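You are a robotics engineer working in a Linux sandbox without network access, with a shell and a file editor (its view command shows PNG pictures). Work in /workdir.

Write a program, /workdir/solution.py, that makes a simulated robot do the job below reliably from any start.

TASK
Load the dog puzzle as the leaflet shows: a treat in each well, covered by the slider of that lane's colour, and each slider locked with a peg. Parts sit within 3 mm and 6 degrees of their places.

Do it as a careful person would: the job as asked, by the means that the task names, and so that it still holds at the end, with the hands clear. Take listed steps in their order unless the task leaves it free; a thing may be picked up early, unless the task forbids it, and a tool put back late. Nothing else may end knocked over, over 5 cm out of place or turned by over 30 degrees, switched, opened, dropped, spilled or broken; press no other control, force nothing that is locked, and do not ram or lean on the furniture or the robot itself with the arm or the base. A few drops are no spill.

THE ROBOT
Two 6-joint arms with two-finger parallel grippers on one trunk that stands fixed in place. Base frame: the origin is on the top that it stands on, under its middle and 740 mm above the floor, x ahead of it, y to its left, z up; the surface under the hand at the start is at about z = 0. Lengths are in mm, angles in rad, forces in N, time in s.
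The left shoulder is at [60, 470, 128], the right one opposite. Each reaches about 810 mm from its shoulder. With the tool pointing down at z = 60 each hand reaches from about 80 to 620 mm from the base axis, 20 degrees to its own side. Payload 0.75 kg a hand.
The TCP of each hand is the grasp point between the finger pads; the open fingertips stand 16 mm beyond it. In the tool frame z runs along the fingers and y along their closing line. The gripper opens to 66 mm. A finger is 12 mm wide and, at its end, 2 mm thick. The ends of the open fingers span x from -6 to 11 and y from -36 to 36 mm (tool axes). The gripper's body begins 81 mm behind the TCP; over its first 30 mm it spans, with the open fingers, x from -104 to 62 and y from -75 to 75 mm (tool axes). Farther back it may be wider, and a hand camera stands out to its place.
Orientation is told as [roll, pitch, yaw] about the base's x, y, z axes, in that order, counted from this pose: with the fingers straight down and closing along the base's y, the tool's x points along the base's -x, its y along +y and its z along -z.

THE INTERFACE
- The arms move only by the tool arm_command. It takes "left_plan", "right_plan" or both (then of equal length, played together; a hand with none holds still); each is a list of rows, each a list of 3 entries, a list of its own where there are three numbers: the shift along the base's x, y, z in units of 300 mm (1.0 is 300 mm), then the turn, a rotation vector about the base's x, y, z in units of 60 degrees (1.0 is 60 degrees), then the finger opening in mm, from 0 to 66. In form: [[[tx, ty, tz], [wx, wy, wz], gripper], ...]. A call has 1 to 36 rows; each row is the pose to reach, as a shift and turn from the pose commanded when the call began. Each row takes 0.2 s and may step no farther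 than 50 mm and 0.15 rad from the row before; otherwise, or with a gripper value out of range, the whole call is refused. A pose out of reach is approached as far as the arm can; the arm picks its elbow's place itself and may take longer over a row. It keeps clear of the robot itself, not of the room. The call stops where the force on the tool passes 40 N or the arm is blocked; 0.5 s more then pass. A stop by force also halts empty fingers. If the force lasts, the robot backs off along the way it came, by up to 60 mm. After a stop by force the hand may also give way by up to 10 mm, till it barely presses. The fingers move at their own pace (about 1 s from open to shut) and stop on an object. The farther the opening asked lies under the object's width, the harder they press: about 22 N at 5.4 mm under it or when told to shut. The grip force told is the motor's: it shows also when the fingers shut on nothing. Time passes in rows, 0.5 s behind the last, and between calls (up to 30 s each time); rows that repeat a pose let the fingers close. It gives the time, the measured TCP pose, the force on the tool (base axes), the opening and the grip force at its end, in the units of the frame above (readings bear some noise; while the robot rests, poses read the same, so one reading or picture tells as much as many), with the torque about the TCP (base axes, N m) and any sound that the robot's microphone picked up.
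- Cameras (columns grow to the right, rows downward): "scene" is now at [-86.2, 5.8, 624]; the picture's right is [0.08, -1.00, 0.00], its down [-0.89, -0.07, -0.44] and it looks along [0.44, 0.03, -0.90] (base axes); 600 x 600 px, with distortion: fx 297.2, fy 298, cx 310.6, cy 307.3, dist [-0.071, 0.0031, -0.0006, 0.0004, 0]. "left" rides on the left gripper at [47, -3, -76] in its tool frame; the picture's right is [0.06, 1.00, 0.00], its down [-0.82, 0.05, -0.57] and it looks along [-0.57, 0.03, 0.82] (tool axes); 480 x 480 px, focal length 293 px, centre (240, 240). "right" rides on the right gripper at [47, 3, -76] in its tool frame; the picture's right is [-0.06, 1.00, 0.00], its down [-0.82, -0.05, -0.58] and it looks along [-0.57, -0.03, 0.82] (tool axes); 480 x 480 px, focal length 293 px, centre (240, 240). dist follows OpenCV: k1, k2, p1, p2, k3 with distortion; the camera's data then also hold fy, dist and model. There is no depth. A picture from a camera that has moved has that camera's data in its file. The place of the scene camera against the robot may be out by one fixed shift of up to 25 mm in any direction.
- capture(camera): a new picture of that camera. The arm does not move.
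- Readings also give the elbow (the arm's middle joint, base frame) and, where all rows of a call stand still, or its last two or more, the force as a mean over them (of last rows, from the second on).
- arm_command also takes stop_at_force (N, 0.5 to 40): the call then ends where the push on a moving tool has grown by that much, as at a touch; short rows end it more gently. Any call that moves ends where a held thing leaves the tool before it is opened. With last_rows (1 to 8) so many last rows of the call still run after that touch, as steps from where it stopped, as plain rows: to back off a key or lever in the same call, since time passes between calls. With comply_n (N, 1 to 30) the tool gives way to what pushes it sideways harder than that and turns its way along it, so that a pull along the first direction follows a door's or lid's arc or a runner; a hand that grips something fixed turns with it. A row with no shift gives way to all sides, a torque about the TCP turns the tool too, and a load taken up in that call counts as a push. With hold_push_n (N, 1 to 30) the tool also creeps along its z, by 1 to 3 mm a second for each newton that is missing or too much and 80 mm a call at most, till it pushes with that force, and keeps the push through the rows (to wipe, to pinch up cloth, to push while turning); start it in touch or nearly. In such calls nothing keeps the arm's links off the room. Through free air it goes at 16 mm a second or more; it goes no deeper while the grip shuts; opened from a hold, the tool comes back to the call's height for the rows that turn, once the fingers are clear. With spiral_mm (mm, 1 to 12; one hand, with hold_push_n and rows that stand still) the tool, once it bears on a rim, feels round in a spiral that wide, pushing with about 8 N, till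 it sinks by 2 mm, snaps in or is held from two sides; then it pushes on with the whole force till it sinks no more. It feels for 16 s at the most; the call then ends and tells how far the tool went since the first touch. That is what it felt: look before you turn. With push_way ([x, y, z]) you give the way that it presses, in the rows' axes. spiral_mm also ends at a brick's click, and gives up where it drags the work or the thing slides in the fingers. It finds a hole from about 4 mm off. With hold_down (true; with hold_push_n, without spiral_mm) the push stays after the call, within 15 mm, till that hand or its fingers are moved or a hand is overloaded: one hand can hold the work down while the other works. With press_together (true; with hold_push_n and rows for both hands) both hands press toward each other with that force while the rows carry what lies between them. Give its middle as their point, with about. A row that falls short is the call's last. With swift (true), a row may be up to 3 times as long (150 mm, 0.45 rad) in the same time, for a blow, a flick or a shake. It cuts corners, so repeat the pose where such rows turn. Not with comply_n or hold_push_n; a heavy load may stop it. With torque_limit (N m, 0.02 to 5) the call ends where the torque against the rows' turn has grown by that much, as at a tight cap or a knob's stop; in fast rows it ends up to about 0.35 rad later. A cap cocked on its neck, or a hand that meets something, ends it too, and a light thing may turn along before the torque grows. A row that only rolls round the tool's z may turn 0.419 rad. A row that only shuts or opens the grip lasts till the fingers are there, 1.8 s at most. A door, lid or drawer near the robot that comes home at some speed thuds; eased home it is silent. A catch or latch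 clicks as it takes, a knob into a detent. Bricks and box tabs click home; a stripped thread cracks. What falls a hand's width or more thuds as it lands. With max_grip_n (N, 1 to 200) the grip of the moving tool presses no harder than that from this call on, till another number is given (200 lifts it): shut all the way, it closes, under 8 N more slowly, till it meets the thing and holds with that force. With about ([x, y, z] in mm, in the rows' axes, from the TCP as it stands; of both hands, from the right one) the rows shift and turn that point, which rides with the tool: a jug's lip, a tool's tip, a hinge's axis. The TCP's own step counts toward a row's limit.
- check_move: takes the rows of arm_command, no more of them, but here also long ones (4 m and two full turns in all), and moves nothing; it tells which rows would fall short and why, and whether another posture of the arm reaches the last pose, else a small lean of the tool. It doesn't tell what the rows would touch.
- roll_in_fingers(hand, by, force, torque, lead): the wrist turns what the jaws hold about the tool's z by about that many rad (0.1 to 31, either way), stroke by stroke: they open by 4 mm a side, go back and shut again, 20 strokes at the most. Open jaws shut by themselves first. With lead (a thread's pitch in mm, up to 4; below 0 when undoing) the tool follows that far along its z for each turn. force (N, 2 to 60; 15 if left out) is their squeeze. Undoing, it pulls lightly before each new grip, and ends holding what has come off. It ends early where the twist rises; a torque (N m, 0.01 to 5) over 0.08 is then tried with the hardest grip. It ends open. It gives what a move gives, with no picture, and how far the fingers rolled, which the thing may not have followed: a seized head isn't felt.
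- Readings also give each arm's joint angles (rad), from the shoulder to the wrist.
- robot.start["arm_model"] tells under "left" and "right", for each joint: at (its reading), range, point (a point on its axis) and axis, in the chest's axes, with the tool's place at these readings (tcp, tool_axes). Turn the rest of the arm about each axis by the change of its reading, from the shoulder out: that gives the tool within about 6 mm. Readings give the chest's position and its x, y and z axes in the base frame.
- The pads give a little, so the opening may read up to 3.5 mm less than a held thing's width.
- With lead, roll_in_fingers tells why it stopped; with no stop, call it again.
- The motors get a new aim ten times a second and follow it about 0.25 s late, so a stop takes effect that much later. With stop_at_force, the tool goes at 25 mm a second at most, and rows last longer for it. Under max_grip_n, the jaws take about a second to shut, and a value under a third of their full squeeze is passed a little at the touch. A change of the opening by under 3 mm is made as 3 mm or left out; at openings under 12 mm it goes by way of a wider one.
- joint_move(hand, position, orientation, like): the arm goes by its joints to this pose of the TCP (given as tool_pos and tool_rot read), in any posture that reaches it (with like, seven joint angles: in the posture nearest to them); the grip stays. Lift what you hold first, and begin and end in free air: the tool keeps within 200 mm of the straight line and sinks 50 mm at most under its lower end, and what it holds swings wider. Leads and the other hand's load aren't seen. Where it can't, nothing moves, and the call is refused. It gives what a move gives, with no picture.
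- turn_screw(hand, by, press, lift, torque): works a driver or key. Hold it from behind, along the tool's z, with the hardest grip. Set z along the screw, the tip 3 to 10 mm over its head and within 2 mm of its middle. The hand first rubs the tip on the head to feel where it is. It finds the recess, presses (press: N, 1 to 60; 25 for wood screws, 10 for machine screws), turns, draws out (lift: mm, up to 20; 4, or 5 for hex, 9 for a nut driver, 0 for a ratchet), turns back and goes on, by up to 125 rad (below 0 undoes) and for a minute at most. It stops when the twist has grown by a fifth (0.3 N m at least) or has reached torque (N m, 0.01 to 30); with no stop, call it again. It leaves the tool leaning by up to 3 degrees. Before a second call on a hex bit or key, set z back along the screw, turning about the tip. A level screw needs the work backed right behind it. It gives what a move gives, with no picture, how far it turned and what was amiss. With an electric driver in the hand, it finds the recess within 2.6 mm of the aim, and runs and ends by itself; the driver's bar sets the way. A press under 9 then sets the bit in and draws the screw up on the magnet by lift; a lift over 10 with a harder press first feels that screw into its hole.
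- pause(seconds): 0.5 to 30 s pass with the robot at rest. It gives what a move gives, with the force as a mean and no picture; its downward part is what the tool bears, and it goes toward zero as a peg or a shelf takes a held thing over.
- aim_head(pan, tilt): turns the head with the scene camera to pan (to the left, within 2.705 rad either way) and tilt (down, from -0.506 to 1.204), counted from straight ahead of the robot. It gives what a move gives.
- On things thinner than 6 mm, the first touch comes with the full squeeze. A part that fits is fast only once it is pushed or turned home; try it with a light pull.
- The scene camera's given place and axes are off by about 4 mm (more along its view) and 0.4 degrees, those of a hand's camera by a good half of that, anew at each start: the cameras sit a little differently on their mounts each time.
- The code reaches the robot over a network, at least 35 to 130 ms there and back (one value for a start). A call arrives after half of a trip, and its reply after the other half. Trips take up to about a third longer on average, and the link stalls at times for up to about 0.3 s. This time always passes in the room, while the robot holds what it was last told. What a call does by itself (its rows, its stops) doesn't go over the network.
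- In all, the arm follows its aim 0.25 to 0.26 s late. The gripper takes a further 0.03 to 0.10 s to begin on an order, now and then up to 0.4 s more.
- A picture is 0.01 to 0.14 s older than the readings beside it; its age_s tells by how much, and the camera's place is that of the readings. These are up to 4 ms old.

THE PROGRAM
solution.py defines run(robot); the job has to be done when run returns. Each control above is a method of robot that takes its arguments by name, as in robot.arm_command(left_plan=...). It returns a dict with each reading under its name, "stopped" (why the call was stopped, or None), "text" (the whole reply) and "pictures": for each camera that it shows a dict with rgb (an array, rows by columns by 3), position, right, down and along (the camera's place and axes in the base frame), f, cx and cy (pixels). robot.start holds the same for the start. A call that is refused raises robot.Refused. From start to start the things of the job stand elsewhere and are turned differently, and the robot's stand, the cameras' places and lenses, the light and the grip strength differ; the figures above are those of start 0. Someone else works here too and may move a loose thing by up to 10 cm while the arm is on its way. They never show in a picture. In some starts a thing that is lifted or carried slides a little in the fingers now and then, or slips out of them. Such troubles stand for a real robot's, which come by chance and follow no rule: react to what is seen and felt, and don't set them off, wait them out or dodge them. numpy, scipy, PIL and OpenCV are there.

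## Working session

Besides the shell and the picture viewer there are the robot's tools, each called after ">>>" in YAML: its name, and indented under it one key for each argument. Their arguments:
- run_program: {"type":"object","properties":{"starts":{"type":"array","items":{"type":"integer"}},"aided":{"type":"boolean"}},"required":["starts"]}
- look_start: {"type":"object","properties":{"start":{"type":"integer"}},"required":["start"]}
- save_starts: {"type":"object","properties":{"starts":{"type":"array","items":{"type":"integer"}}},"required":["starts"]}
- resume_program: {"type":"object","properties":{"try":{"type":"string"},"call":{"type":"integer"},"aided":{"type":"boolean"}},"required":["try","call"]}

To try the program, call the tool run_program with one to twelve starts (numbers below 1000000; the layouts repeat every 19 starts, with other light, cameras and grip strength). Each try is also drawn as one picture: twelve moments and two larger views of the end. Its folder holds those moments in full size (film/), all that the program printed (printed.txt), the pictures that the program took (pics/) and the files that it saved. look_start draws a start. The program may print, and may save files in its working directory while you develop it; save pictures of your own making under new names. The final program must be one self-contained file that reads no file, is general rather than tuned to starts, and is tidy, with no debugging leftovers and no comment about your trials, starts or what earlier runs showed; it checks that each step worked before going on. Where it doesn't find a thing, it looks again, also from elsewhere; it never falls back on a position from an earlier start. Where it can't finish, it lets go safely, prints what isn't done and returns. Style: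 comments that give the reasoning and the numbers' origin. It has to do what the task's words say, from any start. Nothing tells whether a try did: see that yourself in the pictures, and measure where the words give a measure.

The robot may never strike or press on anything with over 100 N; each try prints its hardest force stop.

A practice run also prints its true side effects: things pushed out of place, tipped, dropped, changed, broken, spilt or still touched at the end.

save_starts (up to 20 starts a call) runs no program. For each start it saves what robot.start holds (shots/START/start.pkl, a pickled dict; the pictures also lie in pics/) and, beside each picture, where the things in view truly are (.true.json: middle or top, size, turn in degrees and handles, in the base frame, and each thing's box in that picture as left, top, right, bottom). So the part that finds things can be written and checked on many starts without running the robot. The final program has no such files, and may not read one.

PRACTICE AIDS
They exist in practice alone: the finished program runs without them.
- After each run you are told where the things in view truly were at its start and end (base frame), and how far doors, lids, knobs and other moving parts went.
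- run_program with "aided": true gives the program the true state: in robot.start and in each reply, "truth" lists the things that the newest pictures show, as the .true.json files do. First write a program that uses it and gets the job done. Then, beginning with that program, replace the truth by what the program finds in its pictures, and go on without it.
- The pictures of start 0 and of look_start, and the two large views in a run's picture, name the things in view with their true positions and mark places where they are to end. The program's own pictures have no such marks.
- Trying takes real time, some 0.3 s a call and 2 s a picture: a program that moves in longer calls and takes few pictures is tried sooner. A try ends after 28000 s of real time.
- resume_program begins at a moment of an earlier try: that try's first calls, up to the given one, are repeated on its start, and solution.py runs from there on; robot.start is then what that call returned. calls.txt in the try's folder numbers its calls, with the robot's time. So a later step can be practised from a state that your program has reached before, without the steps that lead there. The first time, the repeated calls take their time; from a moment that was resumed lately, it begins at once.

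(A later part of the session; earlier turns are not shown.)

```bash
cd /workdir; python3 -c "
import json,pickle
for i in range(19):
    t=json.load(open(f'shots/{i}/pics/000_scene.true.json'))['things']
    d=pickle.load(open(f'shots/{i}/start.pkl','rb'))
    print(i, 'cam',d['pictures']['scene']['position'],d['pictures']['scene']['f'], d['head pan, tilt'],'L',d['left_tool_pos'],'R',d['right_tool_pos'], d['arm_model']['left']['point'][1], d['pictures']['left']['f'])
    print('   ',' | '.join(f\"{x['name'][:8]} {x['centre'][0]:.0f},{x['centre'][1]:.0f} y{x['yaw']:.0f}\" for x in sorted(t,key=lambda x:x['name'])))
    print('   ',set((x['name'][:5],tuple(x['size'])) for x in t) if i in(0,5,11) else '', set(k for x in t for k in x) if i==0 else '')
"
```

```text
0 cam [-86.2   5.8 624. ] 297.2 [0.079, 1.11] L [324.1, 139.0, 225.4] R [303.5, -180.9, 279.4] [60.0, 470.0, 0.0] 293.4
    blue sli 191,-258 y-20 | bone peg 278,326 y-14 | bone peg 263,263 y-14 | bone peg 248,200 y-14 | dog puzz 226,-19 y166 | leaflet 541,-6 y-90 | liver tr 59,287 y-76 | liver tr 88,235 y-56 | liver tr 117,182 y-36 | peg bloc 263,263 y-104 | red slid 337,-312 y-132 | treat di 88,235 y-61 | yellow s 378,-218 y100
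    {('liver', (17.0, 17.0, 17.0)), ('peg b', (190.0, 50.0, 22.0)), ('treat', (190.0, 75.0, 9.0)), ('blue ', (56.0, 56.0, 33.0)), ('yello', (56.0, 56.0, 33.0)), ('leafl', (420.0, 193.0, 265.0)), ('dog p', (250.0, 160.0, 48.0)), ('bone ', (28.0, 16.0, 72.0)), ('red s', (56.0, 56.0, 33.0))} {'tilt', 'foot_top_z', 'centre', 'size', 'box', 'name', 'yaw'}
1 cam [-93.   -5.4 618.9] 319.9 [-0.08, 1.183] L [349.6, 44.5, 224.0] R [400.9, -359.7, 226.3] [60.0, 470.0, 0.0] 293.4
    blue sli 306,-300 y60 | bone peg 353,244 y-14 | bone peg 337,180 y-14 | bone peg 322,117 y-14 | dog puzz 225,-24 y-2 | leaflet 594,-10 y-97 | liver tr 150,236 y-76 | liver tr 178,183 y-56 | liver tr 207,131 y-36 | peg bloc 337,180 y-104 | potted c 650,-569 y-90 | red slid 348,-407 y-78 | treat di 178,183 y-61 | yellow s 310,-179 y-23
     
2 cam [-86.4   9.4 624. ] 308.7 [0.126, 1.11] L [314.0, 326.1, 274.3] R [285.5, -43.7, 251.4] [60.0, 470.0, 0.0] 293.4
    blue sli 171,-75 y-84 | bone peg 371,440 y5 | bone peg 377,375 y5 | bone peg 383,310 y5 | dog puzz 330,101 y77 | leaflet 582,209 y-86 | liver tr 241,477 y-99 | liver tr 247,417 y-79 | liver tr 253,358 y-59 | peg bloc 377,375 y-85 | red slid 315,-308 y40 | treat di 247,417 y-84 | yellow s 344,-186 y49
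     
3 cam [-83.    8.2 626.8] 357.4 [0.106, 1.073] L [348.9, 229.8, 226.3] R [344.4, -76.6, 224.7] [60.0, 470.0, 0.0] 293.4
    blue sli 238,-215 y-41 | bone peg 368,379 y2 | bone peg 370,314 y2 | bone peg 372,249 y2 | dog puzz 271,53 y32 | leaflet 610,131 y-88 | liver tr 270,385 y-132 | liver tr 243,332 y-112 | liver tr 216,278 y-92 | peg bloc 370,314 y-88 | red slid 594,-257 y128 | treat di 243,332 y-117 | yellow s 482,-159 y102
     
4 cam [-83.8  12.7 626.6] 303.7 [0.166, 1.075] L [308.1, 283.2, 315.5] R [288.9, -11.9, 224.2] [60.0, 470.0, 0.0] 293.4
    blue sli 231,-128 y109 | bone peg 425,461 y11 | bone peg 437,397 y11 | bone peg 450,333 y11 | dog puzz 241,104 y-140 | leaflet 610,50 y-94 | liver tr 276,464 y-100 | liver tr 281,404 y-80 | liver tr 286,344 y-60 | peg bloc 437,397 y-79 | red slid 438,-288 y-54 | treat di 281,404 y-85 | yellow s 406,-93 y-19
     
5 cam [-7.370e+01  1.000e-01  6.351e+02] 356.0 [0.002, 0.97] L [321.2, 145.8, 264.5] R [335.3, -110.2, 225.6] [60.0, 470.0, 0.0] 293.4
    blue sli 210,-211 y159 | bone peg 352,345 y9 | bone peg 362,281 y9 | bone peg 372,217 y9 | dog puzz 235,27 y-38 | leaflet 561,73 y-99 | liver tr 245,363 y-135 | liver tr 216,310 y-115 | liver tr 186,258 y-95 | peg bloc 362,281 y-81 | red slid 379,-360 y-166 | treat di 216,310 y-120 | yellow s 325,-214 y-116
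    {('liver', (17.0, 17.0, 17.0)), ('peg b', (190.0, 50.0, 22.0)), ('treat', (190.0, 75.0, 9.0)), ('blue ', (56.0, 56.0, 33.0)), ('yello', (56.0, 56.0, 33.0)), ('leafl', (420.0, 193.0, 265.0)), ('dog p', (250.0, 160.0, 48.0)), ('bone ', (28.0, 16.0, 72.0)), ('red s', (56.0, 56.0, 33.0))} 
6 cam [-92.1  -3.9 619.4] 360.5 [-0.058, 1.175] L [336.1, 106.2, 264.8] R [304.2, -180.0, 279.1] [60.0, 470.0, 0.0] 293.4
    blue sli 194,-231 y-171 | bone peg 395,377 y-14 | bone peg 379,314 y-14 | bone peg 362,251 y-14 | dog puzz 146,-27 y-88 | leaflet 554,-26 y-92 | liver tr 245,382 y-94 | liver tr 257,323 y-74 | liver tr 269,264 y-54 | peg bloc 379,314 y-104 | red slid 197,-416 y104 | treat di 257,323 y-79 | yellow s 370,-80 y4
     
7 cam [-91.3   5.3 620.1] 311.5 [0.077, 1.164] L [285.5, 209.3, 317.2] R [339.7, -94.1, 224.9] [60.0, 470.0, 0.0] 293.4
    blue sli 123,-107 y45 | bone peg 397,361 y-14 | bone peg 381,298 y-14 | bone peg 366,235 y-14 | dog puzz 300,55 y-173 | leaflet 583,94 y-85 | liver tr 195,367 y-77 | liver tr 223,314 y-57 | liver tr 251,261 y-37 | peg bloc 381,298 y-104 | red slid 416,-255 y31 | treat di 223,314 y-62 | yellow s 391,-111 y-116
     
8 cam [-78.5   2.  630.5] 366.7 [0.024, 1.026] L [303.2, 181.8, 247.1] R [341.6, -88.7, 224.7] [60.0, 470.0, 0.0] 293.4
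    blue sli 164,-164 y-139 | bone peg 457,355 y-1 | bone peg 456,290 y-1 | bone peg 455,225 y-1 | dog puzz 245,58 y-100 | leaflet 632,-23 y-92 | liver tr 296,382 y-139 | liver tr 262,332 y-119 | liver tr 228,282 y-99 | peg bloc 456,290 y-91 | red slid 214,-304 y85 | treat di 262,332 y-124 | yellow s 378,-128 y12
     
9 cam [-86.1   4.8 623.9] 343.0 [0.065, 1.112] L [357.0, 215.7, 225.9] R [344.4, -77.0, 224.7] [60.0, 470.0, 0.0] 293.4
    blue sli 183,-210 y-66 | bone peg 420,406 y-20 | bone peg 397,345 y-20 | bone peg 374,284 y-20 | dog puzz 218,27 y-29 | leaflet 596,92 y-91 | liver tr 276,428 y-102 | liver tr 278,368 y-82 | liver tr 281,308 y-62 | peg bloc 397,345 y-110 | red slid 408,-326 y-149 | treat di 278,368 y-87 | yellow s 417,-228 y131
     
10 cam [-77.9   4.  631. ] 299.0 [0.049, 1.021] L [334.0, 112.8, 224.9] R [356.5, -216.2, 226.4] [60.0, 470.0, 0.0] 293.4
    blue sli 157,-308 y-28 | bone peg 403,346 y0 | bone peg 403,281 y0 | bone peg 402,216 y0 | dog puzz 273,-3 y-164 | leaflet 547,7 y-92 | liver tr 196,348 y-114 | liver tr 186,289 y-94 | liver tr 177,230 y-74 | peg bloc 403,281 y-90 | potted c 650,-519 y-90 | red slid 465,-384 y84 | treat di 186,289 y-99 | yellow s 332,-166 y168
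     
11 cam [-8.230e+01  3.000e-01  6.271e+02] 349.7 [0.003, 1.07] L [286.3, 208.0, 297.3] R [340.6, -89.8, 224.5] [60.0, 470.0, 0.0] 293.4
    blue sli 182,-251 y121 | bone peg 394,440 y16 | bone peg 413,377 y16 | bone peg 431,315 y16 | dog puzz 316,86 y175 | leaflet 600,91 y-93 | liver tr 267,406 y-107 | liver tr 265,346 y-87 | liver tr 264,286 y-67 | peg bloc 413,377 y-74 | red slid 284,-396 y-54 | treat di 265,346 y-92 | yellow s 372,-159 y148
    {('liver', (17.0, 17.0, 17.0)), ('peg b', (190.0, 50.0, 22.0)), ('treat', (190.0, 75.0, 9.0)), ('blue ', (56.0, 56.0, 33.0)), ('yello', (56.0, 56.0, 33.0)), ('leafl', (420.0, 193.0, 265.0)), ('dog p', (250.0, 160.0, 48.0)), ('bone ', (28.0, 16.0, 72.0)), ('red s', (56.0, 56.0, 33.0))} 
12 cam [-78.6 -10.8 631. ] 341.1 [-0.133, 1.019] L [338.9, 98.1, 225.1] R [348.3, -229.0, 225.8] [60.0, 470.0, 0.0] 293.4
    blue sli 281,-239 y-39 | bone peg 361,296 y-23 | bone peg 336,236 y-23 | bone peg 311,176 y-23 | dog puzz 289,-59 y-13 | leaflet 625,22 y-92 | liver tr 179,241 y-89 | liver tr 196,183 y-69 | liver tr 213,126 y-49 | peg bloc 336,236 y-113 | red slid 419,-442 y153 | treat di 196,183 y-74 | yellow s 466,-276 y-133
     
13 cam [-79.1  11.3 630.7] 340.0 [0.138, 1.025] L [299.6, 187.8, 266.8] R [348.6, -56.7, 224.6] [60.0, 470.0, 0.0] 293.4
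    blue sli 226,-102 y142 | bone peg 400,392 y-4 | bone peg 396,327 y-4 | bone peg 392,263 y-4 | dog puzz 235,94 y-4 | leaflet 564,102 y-84 | liver tr 259,412 y-90 | liver tr 274,354 y-70 | liver tr 289,296 y-50 | peg bloc 396,327 y-94 | red slid 517,-272 y73 | treat di 274,354 y-75 | yellow s 348,-53 y-100
     
14 cam [-68.1   7.  641.9] 333.6 [0.077, 0.895] L [328.3, 259.0, 280.2] R [345.5, -70.3, 224.3] [60.0, 470.0, 0.0] 293.4
    blue sli 190,-157 y-59 | bone peg 445,421 y-25 | bone peg 417,362 y-25 | bone peg 390,303 y-25 | dog puzz 273,52 y-12 | leaflet 600,118 y-92 | liver tr 217,407 y-83 | liver tr 239,351 y-63 | liver tr 261,295 y-43 | peg bloc 417,362 y-115 | red slid 269,-330 y-124 | treat di 239,351 y-68 | yellow s 408,-197 y-129
     
15 cam [-71.9  -7.2 637.5] 313.6 [-0.082, 0.944] L [343.3, 78.4, 224.4] R [361.3, -208.7, 226.0] [60.0, 470.0, 0.0] 293.4
    blue sli 263,-253 y-20 | bone peg 375,366 y-20 | bone peg 353,305 y-20 | bone peg 330,244 y-20 | dog puzz 235,-17 y-134 | leaflet 562,81 y-84 | liver tr 81,313 y-76 | liver tr 110,260 y-56 | liver tr 139,208 y-36 | peg bloc 353,305 y-110 | potted c 600,-519 y-90 | red slid 370,-440 y139 | treat di 110,260 y-61 | yellow s 457,-194 y-175
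     
16 cam [-81.3   4.4 627.9] 367.3 [0.056, 1.058] L [324.1, 138.4, 249.6] R [278.0, -78.0, 278.3] [60.0, 470.0, 0.0] 293.4
    blue sli 315,-237 y-113 | bone peg 394,416 y-35 | bone peg 356,362 y-35 | bone peg 319,309 y-35 | dog puzz 264,-1 y149 | leaflet 594,125 y-98 | liver tr 179,338 y-88 | liver tr 196,280 y-68 | liver tr 214,223 y-48 | peg bloc 356,362 y-125 | red slid 405,-342 y-145 | treat di 196,280 y-73 | yellow s 468,-153 y170
     
17 cam [-87.7  -3.1 622.6] 369.2 [-0.044, 1.129] L [330.7, 121.0, 225.2] R [327.3, -132.0, 253.0] [60.0, 470.0, 0.0] 293.4
    blue sli 126,-313 y-4 | bone peg 360,353 y-3 | bone peg 357,288 y-3 | bone peg 353,223 y-3 | dog puzz 223,23 y173 | leaflet 549,79 y-84 | liver tr 223,306 y-92 | liver tr 236,247 y-72 | liver tr 250,188 y-52 | peg bloc 357,288 y-93 | red slid 291,-323 y157 | treat di 236,247 y-77 | yellow s 225,-185 y-71
     
18 cam [-88.5   5.3 622.1] 319.4 [0.073, 1.136] L [309.1, 171.2, 261.9] R [334.5, -111.5, 224.8] [60.0, 470.0, 0.0] 293.4
    blue sli 167,-265 y-113 | bone peg 469,424 y-3 | bone peg 466,360 y-3 | bone peg 462,295 y-3 | dog puzz 236,32 y-1 | leaflet 583,27 y-85 | liver tr 249,357 y-92 | liver tr 262,299 y-72 | liver tr 276,241 y-52 | peg bloc 466,360 y-93 | red slid 357,-312 y-98 | treat di 262,299 y-77 | yellow s 312,-159 y109
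     
```

View /workdir/runs/002_start6/pics/000_scene.png

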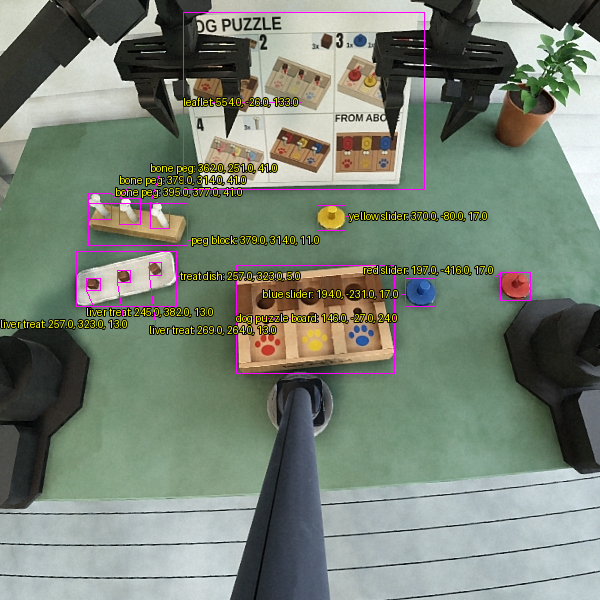

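```bash
cd /workdir; python3 -c "
from PIL import Image, ImageDraw
W=Image.new('RGB',(1920,1440))
k=0
for i in [1,2,4,6,8,14]:
  for c in ['left','right']:
        im=Image.open(f'shots/{i}/pics/000_{c}.png').rotate(180); ImageDraw.Draw(im).text((5,5),f'{i}{c}',fill=(255,0,0))
        W.paste(im,((k%4)*480,(k//4)*480)); k+=1
W.save('v/hands.png')
"
```

```text
(no output)
```

View /workdir/v/hands.png

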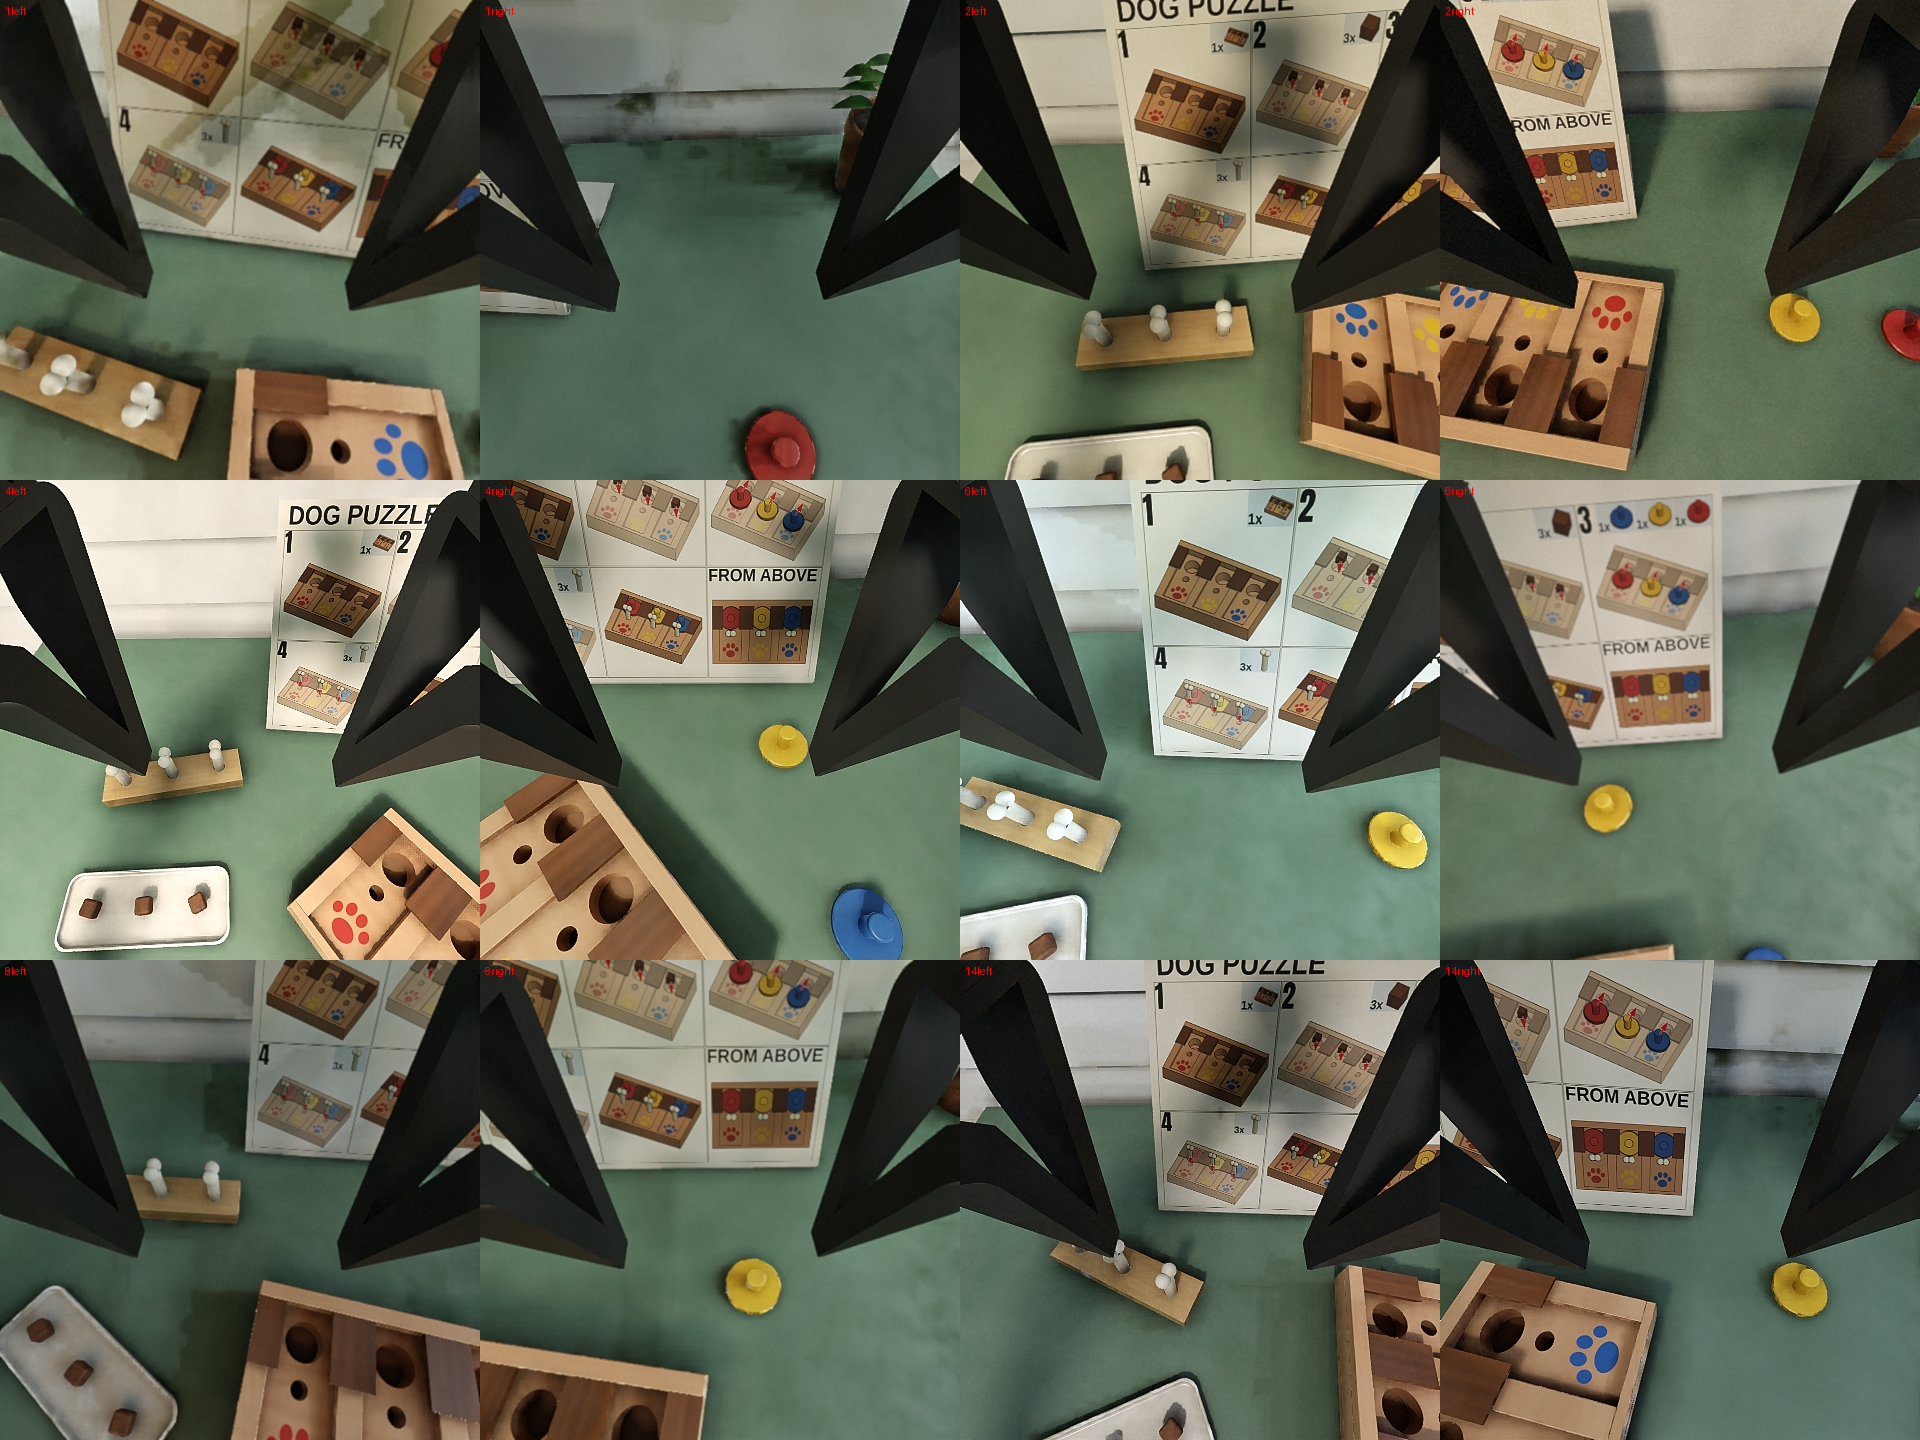

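```bash
cd /workdir; cat > devlib.py <<'EOF'
import numpy as np, pickle
from scipy.spatial.transform import Rotation as Rot
R0=np.diag([-1.,1,-1])
def rpy(r): return Rot.from_euler('xyz',r).as_matrix()@R0
def Rz(d): return Rot.from_euler('z',d,degrees=True).as_matrix()
def Ry(d): return Rot.from_euler('y',d,degrees=True).as_matrix()
def Rx(d): return Rot.from_euler('x',d,degrees=True).as_matrix()
class Dev:
    def __init__(s,robot):
        s.r=robot; s.last=robot.start; s.log=[('start',None,robot.start)]
        s.cmd={h:(np.array(robot.start[h+'_tool_pos']),rpy(robot.start[h+'_tool_rot'])) for h in('left','right')}
        s.grip={'left':66,'right':66}
    def pose(s,h): return np.array(s.last[h+'_tool_pos']),rpy(s.last[h+'_tool_rot'])
    def go(s,h,p=None,R=None,g=None,step=40,hold=1,**kw):
        p0,Rc=s.cmd[h]
        p=p0 if p is None else np.array(p,float); R=Rc if R is None else R
        if g is not None: s.grip[h]=g
        w=Rot.from_matrix(R@Rc.T).as_rotvec(); d=p-p0
        n=int(max(1,np.ceil(np.linalg.norm(d)/step),np.ceil(np.linalg.norm(w)/0.14)))
        rows=[[list(d*k/n/300),list(w*k/n/np.radians(60)),s.grip[h]] for k in list(range(1,n+1))+[n]*hold]
        s.last=s.r.arm_command(**{h+'_plan':rows},**kw); s.cmd[h]=(p,R)
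        pm,Rm=s.pose(h)
        s.log.append(('go',(h,p,R),s.last))
        print(h,'cmd',p.round(1),'meas-cmd',(pm-p).round(1),np.degrees(Rot.from_matrix(Rm@R.T).as_rotvec()).round(2),'F',s.last[h+'_contact_force'],'w',s.last[h+'_grip_width'],'stop',s.last['stopped'],'t',s.last['time'],list(s.last.get('pictures',{})))
        return s.last
    def cap(s,c):
        r=s.r.capture(camera=c); s.log.append(('cap',c,r)); return r
    def save(s): pickle.dump(s.log,open('log.pkl','wb'))
EOF
cat > solution.py <<'EOF'
import sys; sys.path.insert(0,'/workdir')
from devlib import *
def run(robot):
    D=Dev(robot)
    T={}
    for t in robot.start['truth']: T.setdefault(t['name'],[]).append(t)
    print(robot.start['truth'])
    b=np.array(T['dog puzzle board'][0]['centre']); L=np.array(T['leaflet'][0]['centre'])
    D.go('right',[250,-330,260],R0)
    r=D.cap('scene'); print(r['text']); print(r.keys())
    for dy in (110,0,-110):
        for z in (230,140):
            D.go('left',[L[0]-120 if z>200 else L[0]-150,L[1]+dy,z],Ry(-25)@R0); D.cap('left')
    print(D.last['text'])
    D.go('left',[b[0]+60,b[1],200],R0); D.cap('left')
    D.go('left',[b[0]+30,b[1],200],Ry(25)@R0); D.cap('left')
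    D.go('left',[b[0]+30,b[1],130],Ry(25)@R0); D.cap('left')
    D.go('left',[b[0]+30,b[1],100],R0); D.cap('left')
    D.go('left',[b[0],b[1]+60,100],Rz(-60)@R0); D.cap('left')
    D.go('left',[b[0],b[1]+60,200],Rz(0)@R0)
    p=np.array(T['bone peg'][1]['centre'])
    D.go('left',[p[0],p[1],200],R0); D.cap('left')
    D.go('left',[p[0],p[1],115],R0); D.cap('left')
    D.go('left',[p[0],p[1],115],Rz(-80)@R0); D.cap('left')
    p=np.array(T['liver treat'][1]['centre'])
    D.go('left',[p[0],p[1],115],R0); D.cap('left')
    D.go('left',[p[0],p[1],60],R0); D.cap('left')
    D.go('left',[p[0],p[1],160],R0,g=20); D.cap('left')
    D.go('left',g=0,hold=3); D.cap('left')
    p=np.array(T['yellow slider'][0]['centre'])
    D.go('right',[p[0],p[1],150],R0); D.cap('right')
    D.go('right',[p[0],p[1],70],R0); D.cap('right')
    D.save()
EOF
```

```text
(no output)
```

>>> run_program:
  starts: [8]
  aided: true

```text
start 8: the program ran to its end; ended at 39 s after 43 calls; force stops 2, the hardest at 56 N; side effects: none; picture: runs/003_start8/film.png
truly, at the start (base frame, mm): dog puzzle board middle [245.0, 58.0, 24.0], turned -100.0 degrees; liver treat middle [296.0, 382.0, 13.0], turned -139.0 degrees; red slider middle [214.0, -304.0, 17.0], turned 85.0 degrees; bone peg middle [457.0, 355.0, 41.0], turned -1.0 degrees; liver treat middle [262.0, 332.0, 13.0], turned -119.0 degrees; yellow slider middle [378.0, -128.0, 17.0], turned 12.0 degrees; bone peg middle [456.0, 290.0, 41.0], turned -1.0 degrees; liver treat middle [228.0, 282.0, 13.0], turned -99.0 degrees; blue slider middle [164.0, -164.0, 17.0], turned -139.0 degrees; bone peg middle [455.0, 225.0, 41.0], turned -1.0 degrees; treat dish middle [262.0, 332.0, 5.0], turned -124.0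 degrees; peg block middle [456.0, 290.0, 11.0], turned -91.0 degrees; leaflet middle [632.0, -23.0, 133.0], turned -92.0 degrees
truly, at the end (base frame, mm): dog puzzle board middle [224.0, 105.0, 24.0], turned -102.0 degrees; liver treat middle [296.0, 382.0, 13.0], turned -139.0 degrees; red slider middle [214.0, -304.0, 17.0], turned 85.0 degrees; bone peg middle [457.0, 355.0, 41.0], turned -1.0 degrees; liver treat middle [262.0, 332.0, 13.0], turned -119.0 degrees; yellow slider middle [378.0, -128.0, 17.0], turned 12.0 degrees; bone peg middle [456.0, 290.0, 41.0], turned -1.0 degrees; liver treat middle [228.0, 282.0, 13.0], turned -99.0 degrees; blue slider middle [164.0, -164.0, 17.0], turned -139.0 degrees; bone peg middle [455.0, 225.0, 41.0], turned -1.0 degrees; treat dish middle [262.0, 332.0, 5.0], turned -124.0 degrees; leaflet middle [632.0, -23.0, 133.0], turned -92.0 degrees; peg block middle [456.0, 290.0, 11.0], turned -91.0 degrees; potted coleus middle [650.0, -469.0, 136.0], turned -90.0 degrees
04, -0.12, 0.0]
right_grip_width: 66.0
right_grasp_force: 0.1
right_joint angles: [0.634, -0.403, 0.0, 1.847, 0.002, 1.693, 0.632]
right_elbow: [9.2, -507.1, 426.8]
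left joints allow a turn about the tool's z of: [4.189, -1.92]
chest position: [-0.1, -0.1, 128.1]
chest axes: [[1.0, 0.0, 0.0], [0.0, 1.0, 0.0], [0.0, 0.0, 1.0]]
head pan, tilt: [0.024, 1.026]
left cmd [305.  58. 200.] meas-cmd [ -34.7  125.6 -105.9] [ 0.17 -0.23  0.  ] F [4.6, -6.2, -2.6] w 66.0 stop None t 13.0 []
left cmd [275.  58. 200.] meas-cmd [ -37.9  128.8 -102.4] [ 0.   -0.36  0.29] F [-4.9, 4.8, -0.6] w 66.0 stop None t 14.6 []
left cmd [275.  58. 130.] meas-cmd [-34.5 124.5 -87.9] [-2.57 -0.78 -0.84] F [0.5, 2.2, 22.7] w 65.7 stop None t 15.8 []
left cmd [275.  58. 100.] meas-cmd [-33.1 119.5 -57.3] [-4.35 16.23 -2.73] F [-3.3, 4.3, -0.1] w 66.0 stop stopped in row 3 (left hand): the force on the tool passed its limit at 56 N (the readings are from after the stop); the commanded pose is now the measured one t 17.0 []
left cmd [245. 118. 100.] meas-cmd [-29.5 110.  -55.6] [10.75 12.45 -0.93] F [4.8, -11.0, -1.2] w 66.0 stop None t 19.4 []
left cmd [245. 118. 200.] meas-cmd [-33.9 118.  -61.1] [-3.83 16.75 -3.11] F [0.3, -0.8, -4.8] w 66.0 stop None t 21.8 []
left cmd [456. 290. 200.] meas-cmd [-36.3 116.3 -57.7] [-4.97 16.65 -2.62] F [-7.9, 0.1, -2.9] w 66.0 stop None t 24.0 []
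left cmd [456. 290. 115.] meas-cmd [-33.5 116.3 -52.9] [-4.88 16.13 -2.6 ] F [1.3, -0.5, 3.6] w 66.0 stop None t 25.4 []
left cmd [456. 290. 115.] meas-cmd [-33.  117.3 -63.4] [15.    9.33 -2.28] F [7.8, -2.2, -0.2] w 66.0 stop None t 28.2 []
left cmd [262. 332. 115.] meas-cmd [-30.9 115.6 -55. ] [-4.86 16.68 -3.36] F [6.6, -0.4, -1.0] w 66.0 stop None t 31.0 []
left cmd [262. 332.  60.] meas-cmd [-29.2 115.6 -42.1] [-4.61 15.87 -0.98] F [0.4, -0.1, 6.0] w 65.7 stop stopped in row 3 (left hand): the force on the tool passed its limit at 50 N (the readings are from after the stop); the commanded pose is now the measured one t 32.3 []
left cmd [262. 332. 160.] meas-cmd [-33.7 116.5 -47.2] [-4.6  16.71 -1.67] F [0.3, -0.8, -4.9] w 20.1 stop None t 33.7 []
left cmd [262. 332. 160.] meas-cmd [-33.3 116.8 -46.3] [-4.51 16.47 -1.58] F [1.6, -0.8, -2.5] w 0.0 stop None t 35.5 []
right cmd [ 378. -128.  150.] meas-cmd [-2.2 -3.4  1.2] [0.11 0.   0.17] F [-6.5, -6.6, -2.4] w 66.0 stop None t 37.7 []
right cmd [ 378. -128.   70.] meas-cmd [ 0.2 -2.   6.4] [ 0.63 -0.4   0.  ] F [1.2, 1.1, 2.6] w 66.0 stop None t 39.0 []
```

```bash
cd /workdir; ls runs/003_start8 runs/003_start8/pics; cut -c1-400 runs/003_start8/printed.txt | head -50; head -20 runs/003_start8/calls.txt
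```

```text
runs/003_start8:
calls.txt
film
film.png
log.pkl
pics
printed.txt
solution.py

runs/003_start8/pics:
000_left.json
000_left.png
000_right.json
000_right.png
000_scene.json
000_scene.png
002_scene.json
002_scene.png
004_left.json
004_left.png
006_left.json
006_left.png
008_left.json
008_left.png
011_left.json
011_left.png
013_left.json
013_left.png
015_left.json
015_left.png
017_left.json
017_left.png
020_left.json
020_left.png
022_left.json
022_left.png
024_left.json
024_left.png
026_left.json
026_left.png
030_left.json
030_left.png
032_left.json
032_left.png
035_left.json
035_left.png
037_left.json
037_left.png
039_left.json
039_left.png
042_left.json
042_left.png
044_left.json
044_left.png
046_right.json
046_right.png
049_right.json
049_right.png
[{'name': 'dog puzzle board', 'centre': [245.0, 58.0, 24.0], 'size': [250.0, 160.0, 48.0], 'yaw': -100.0, 'tilt': 0, 'foot_top_z': [0.0, 48.0]}, {'name': 'liver treat', 'centre': [296.0, 382.0, 13.0], 'size': [17.0, 17.0, 17.0], 'yaw': -139.0, 'tilt': 0, 'foot_top_z': [4.0, 21.0]}, {'name': 'red slider', 'centre': [214.0, -304.0, 17.0], 'size': [56.0, 56.0, 33.0], 'yaw': 85.0, 'tilt': 0, 'foot_top
right cmd [ 250. -330.  260.] meas-cmd [0.9 1.1 6.7] [ 0.4  -0.52  0.  ] F [4.2, 3.9, 3.1] w 66.0 stop None t 2.2 []
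taken
dict_keys(['stopped', 'text', 'taken', 'truth', 'pictures'])
left cmd [512.  87. 230.] meas-cmd [-0.6 -1.4 -4.7] [ 0.    0.31 -0.17] F [-10.9, 11.4, -6.3] w 66.0 stop None t 4.2 []
left cmd [482.  87. 140.] meas-cmd [ -2.    0.4 -16.3] [ 1.1   1.1  -0.07] F [8.8, -11.3, 0.8] w 66.0 stop None t 5.6 []
left cmd [512. -23. 230.] meas-cmd [-16.   58.2 -53.8] [ 0.21  0.19 -0.19] F [-4.8, 7.4, -1.3] w 66.0 stop None t 6.7 []
left cmd [482. -23. 140.] meas-cmd [-18.6  61.5 -66.6] [ 1.1  1.1 -0.3] F [9.1, -12.9, -0.8] w 66.0 stop None t 8.2 []
left cmd [ 512. -133.  230.] meas-cmd [ -34.6  129.  -108.3] [ 0.16  0.02 -0.21] F [-4.2, 6.4, -0.1] w 66.0 stop None t 9.3 []
left cmd [ 482. -133.  140.] meas-cmd [ -38.   132.  -120.8] [ 0.99  0.82 -0.06] F [10.0, -14.9, -1.2] w 66.0 stop None t 10.8 []
time: 10.8
left_tool_pos: [444.0, -1.0, 19.2]
left_tool_rot: [0.019, -0.422, -0.009]
left_contact_force: [10.0, -14.9, -1.2]
left_torque: [0.1, 0.15, 0.12]
left_grip_width: 66.0
left_grasp_force: 0.1
left_joint angles: [1.004, 0.888, 0.0, 0.918, -0.398, 1.143, 1.129]
left_elbow: [205.0, 242.0, 271.1]
right_tool_pos: [249.6, -330.2, 266.0]
right_tool_rot: [0.005, -0.005, 0.002]
right_contact_force: [2.1, 2.0, 0.4]
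right_torque: [0.04, -0.12, 0.0]
right_grip_width: 66.0
right_grasp_force: 0.1
right_joint angles: [0.634, -0.403, 0.0, 1.847, 0.002, 1.693, 0.632]
right_elbow: [9.2, -507.1, 426.8]
left joints allow a turn about the tool's z of: [4.189, -1.92]
chest position: [-0.1, -0.1, 128.1]
chest axes: [[1.0, 0.0, 0.0], [0.0, 1.0, 0.0], [0.0, 0.0, 1.0]]
head pan, tilt: [0.024, 1.026]
left cmd [305.  58. 200.] meas-cmd [ -34.7  125.6 -105.9] [ 0.17 -0.23  0.  ] F [4.6, -6.2, -2.6] w 66.0 stop None t 13.0 []
left cmd [275.  58. 200.] meas-cmd [ -37.9  128.8 -102.4] [ 0.   -0.36  0.29] F [-4.9, 4.8, -0.6] w 66.0 stop None t 14.6 []
left cmd [275.  58. 130.] meas-cmd [-34.5 124.5 -87.9] [-2.57 -0.78 -0.84] F [0.5, 2.2, 22.7] w 65.7 stop None t 15.8 []
left cmd [275.  58. 100.] meas-cmd [-33.1 119.5 -57.3] [-4.35 16.23 -2.73] F [-3.3, 4.3, -0.1] w 66.0 stop stopped in row 3 (left hand): the force on the tool passed its limit at 56 N (the readings are from after the stop); the commanded pose is now the measured one t 17.0 []
left cmd [245. 118. 100.] meas-cmd [-29.5 110.  -55.6] [10.75 12.45 -0.93] F [4.8, -11.0, -1.2] w 66.0 stop None t 19.4 []
left cmd [245. 118. 200.] meas-cmd [-33.9 118.  -61.1] [-3.83 16.75 -3.11] F [0.3, -0.8, -4.8] w 66.0 stop None t 21.8 []
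left cmd [456. 290. 200.] meas-cmd [-36.3 116.3 -57.7] [-4.97 16.65 -2.62] F [-7.9, 0.1, -2.9] w 66.0 stop None t 24.0 []
left cmd [456. 290. 115.] meas-cmd [-33.5 116.3 -52.9] [-4.88 16.13 -2.6 ] F [1.3, -0.5, 3.6] w 66.0 stop None t 25.4 []
left cmd [456. 290. 115.] meas-cmd [-33.  117.3 -63.4] [15.    9.33 -2.28] F [7.8, -2.2, -0.2] w 66.0 stop None t 28.2 []
left cmd [262. 332. 115.] meas-cmd [-30.9 115.6 -55. ] [-4.86 16.68 -3.36] F [6.6, -0.4, -1.0] w 66.0 stop None t 31.0 []
left cmd [262. 332.  60.] meas-cmd [-29.2 115.6 -42.1] [-4.61 15.87 -0.98] F [0.4, -0.1, 6.0] w 65.7 stop stopped in row 3 (left hand): the force on the tool passed its limit at 50 N (the readings are from after the stop); the commanded pose is now the measured one t 32.3 []
left cmd [262. 332. 160.] meas-cmd [-33.7 116.5 -47.2] [-4.6  16.71 -1.67] F [0.3, -0.8, -4.9] w 20.1 stop None t 33.7 []
left cmd [262. 332. 160.] meas-cmd [-33.3 116.8 -46.3] [-4.51 16.47 -1.58] F [1.6, -0.8, -2.5] w 0.0 stop None t 35.5 []
right cmd [ 378. -128.  150.] meas-cmd [-2.2 -3.4  1.2] [0.11 0.   0.17] F [-6.5, -6.6, -2.4] w 66.0 stop None t 37.7 []
right cmd [ 378. -128.   70.] meas-cmd [ 0.2 -2.   6.4] [ 0.63 -0.4   0.  ] F [1.2, 1.1, 2.6] w 66.0 stop None t 39.0 []
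1 2.2 s arm_command
2 2.2 s capture
3 4.2 s arm_command
4 4.2 s capture
5 5.6 s arm_command
6 5.7 s capture
7 6.7 s arm_command
8 6.8 s capture
9 8.2 s arm_command
10 8.3 s capture
11 9.3 s arm_command
12 9.4 s capture
13 10.8 s arm_command
14 10.8 s capture
15 13.0 s arm_command
16 13.1 s capture
17 14.6 s arm_command
18 14.7 s capture
19 15.8 s arm_command
20 15.9 s capture
```

View /workdir/runs/003_start8/film.png

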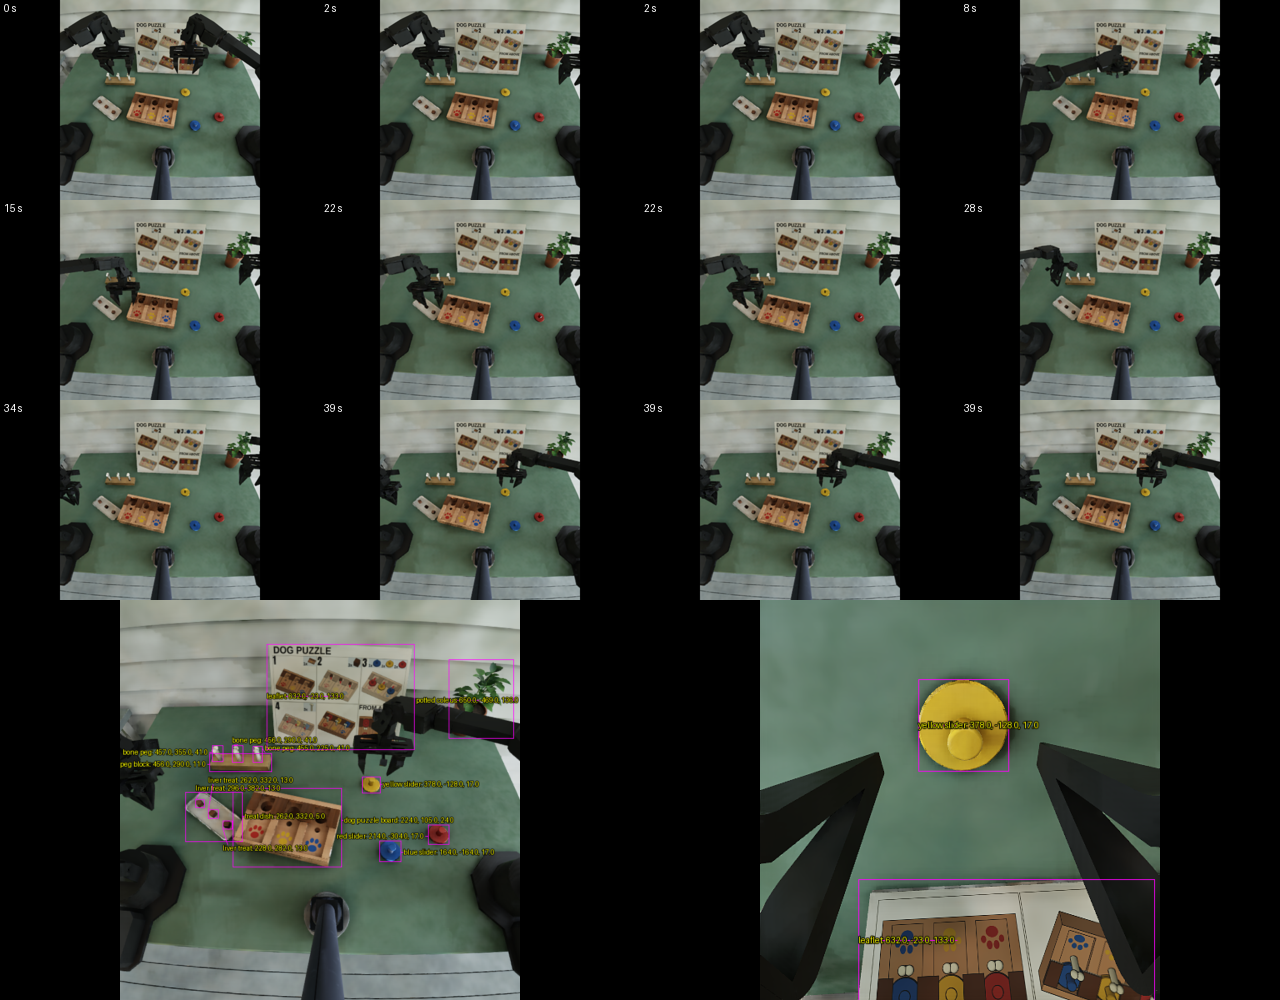

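```bash
cd /workdir; cat > mont.py <<'EOF'
import sys,glob
from PIL import Image, ImageDraw
def mont(files,out,cols=3,scale=1.0,rot=180):
    ims=[]
    for f in files:
        im=Image.open(f).convert('RGB')
        if 'scene' not in f and rot: im=im.rotate(rot)
        s=int(480*scale); im=im.resize((s,s),Image.LANCZOS)
        ImageDraw.Draw(im).text((4,4),f.split('/')[-1],fill=(255,0,255)); ims.append(im)
    W=Image.new('RGB',(cols*s,((len(ims)+cols-1)//cols)*s))
    for k,im in enumerate(ims): W.paste(im,((k%cols)*s,(k//cols)*s))
    W.save(out)
if __name__=='__main__':
    mont(sys.argv[4:],sys.argv[1],int(sys.argv[2]),float(sys.argv[3]))
EOF
P=runs/003_start8/pics; python3 mont.py v/m.png 2 1.6 $P/004_left.png $P/006_left.png $P/008_left.png $P/011_left.png
```

```text
(no output)
```

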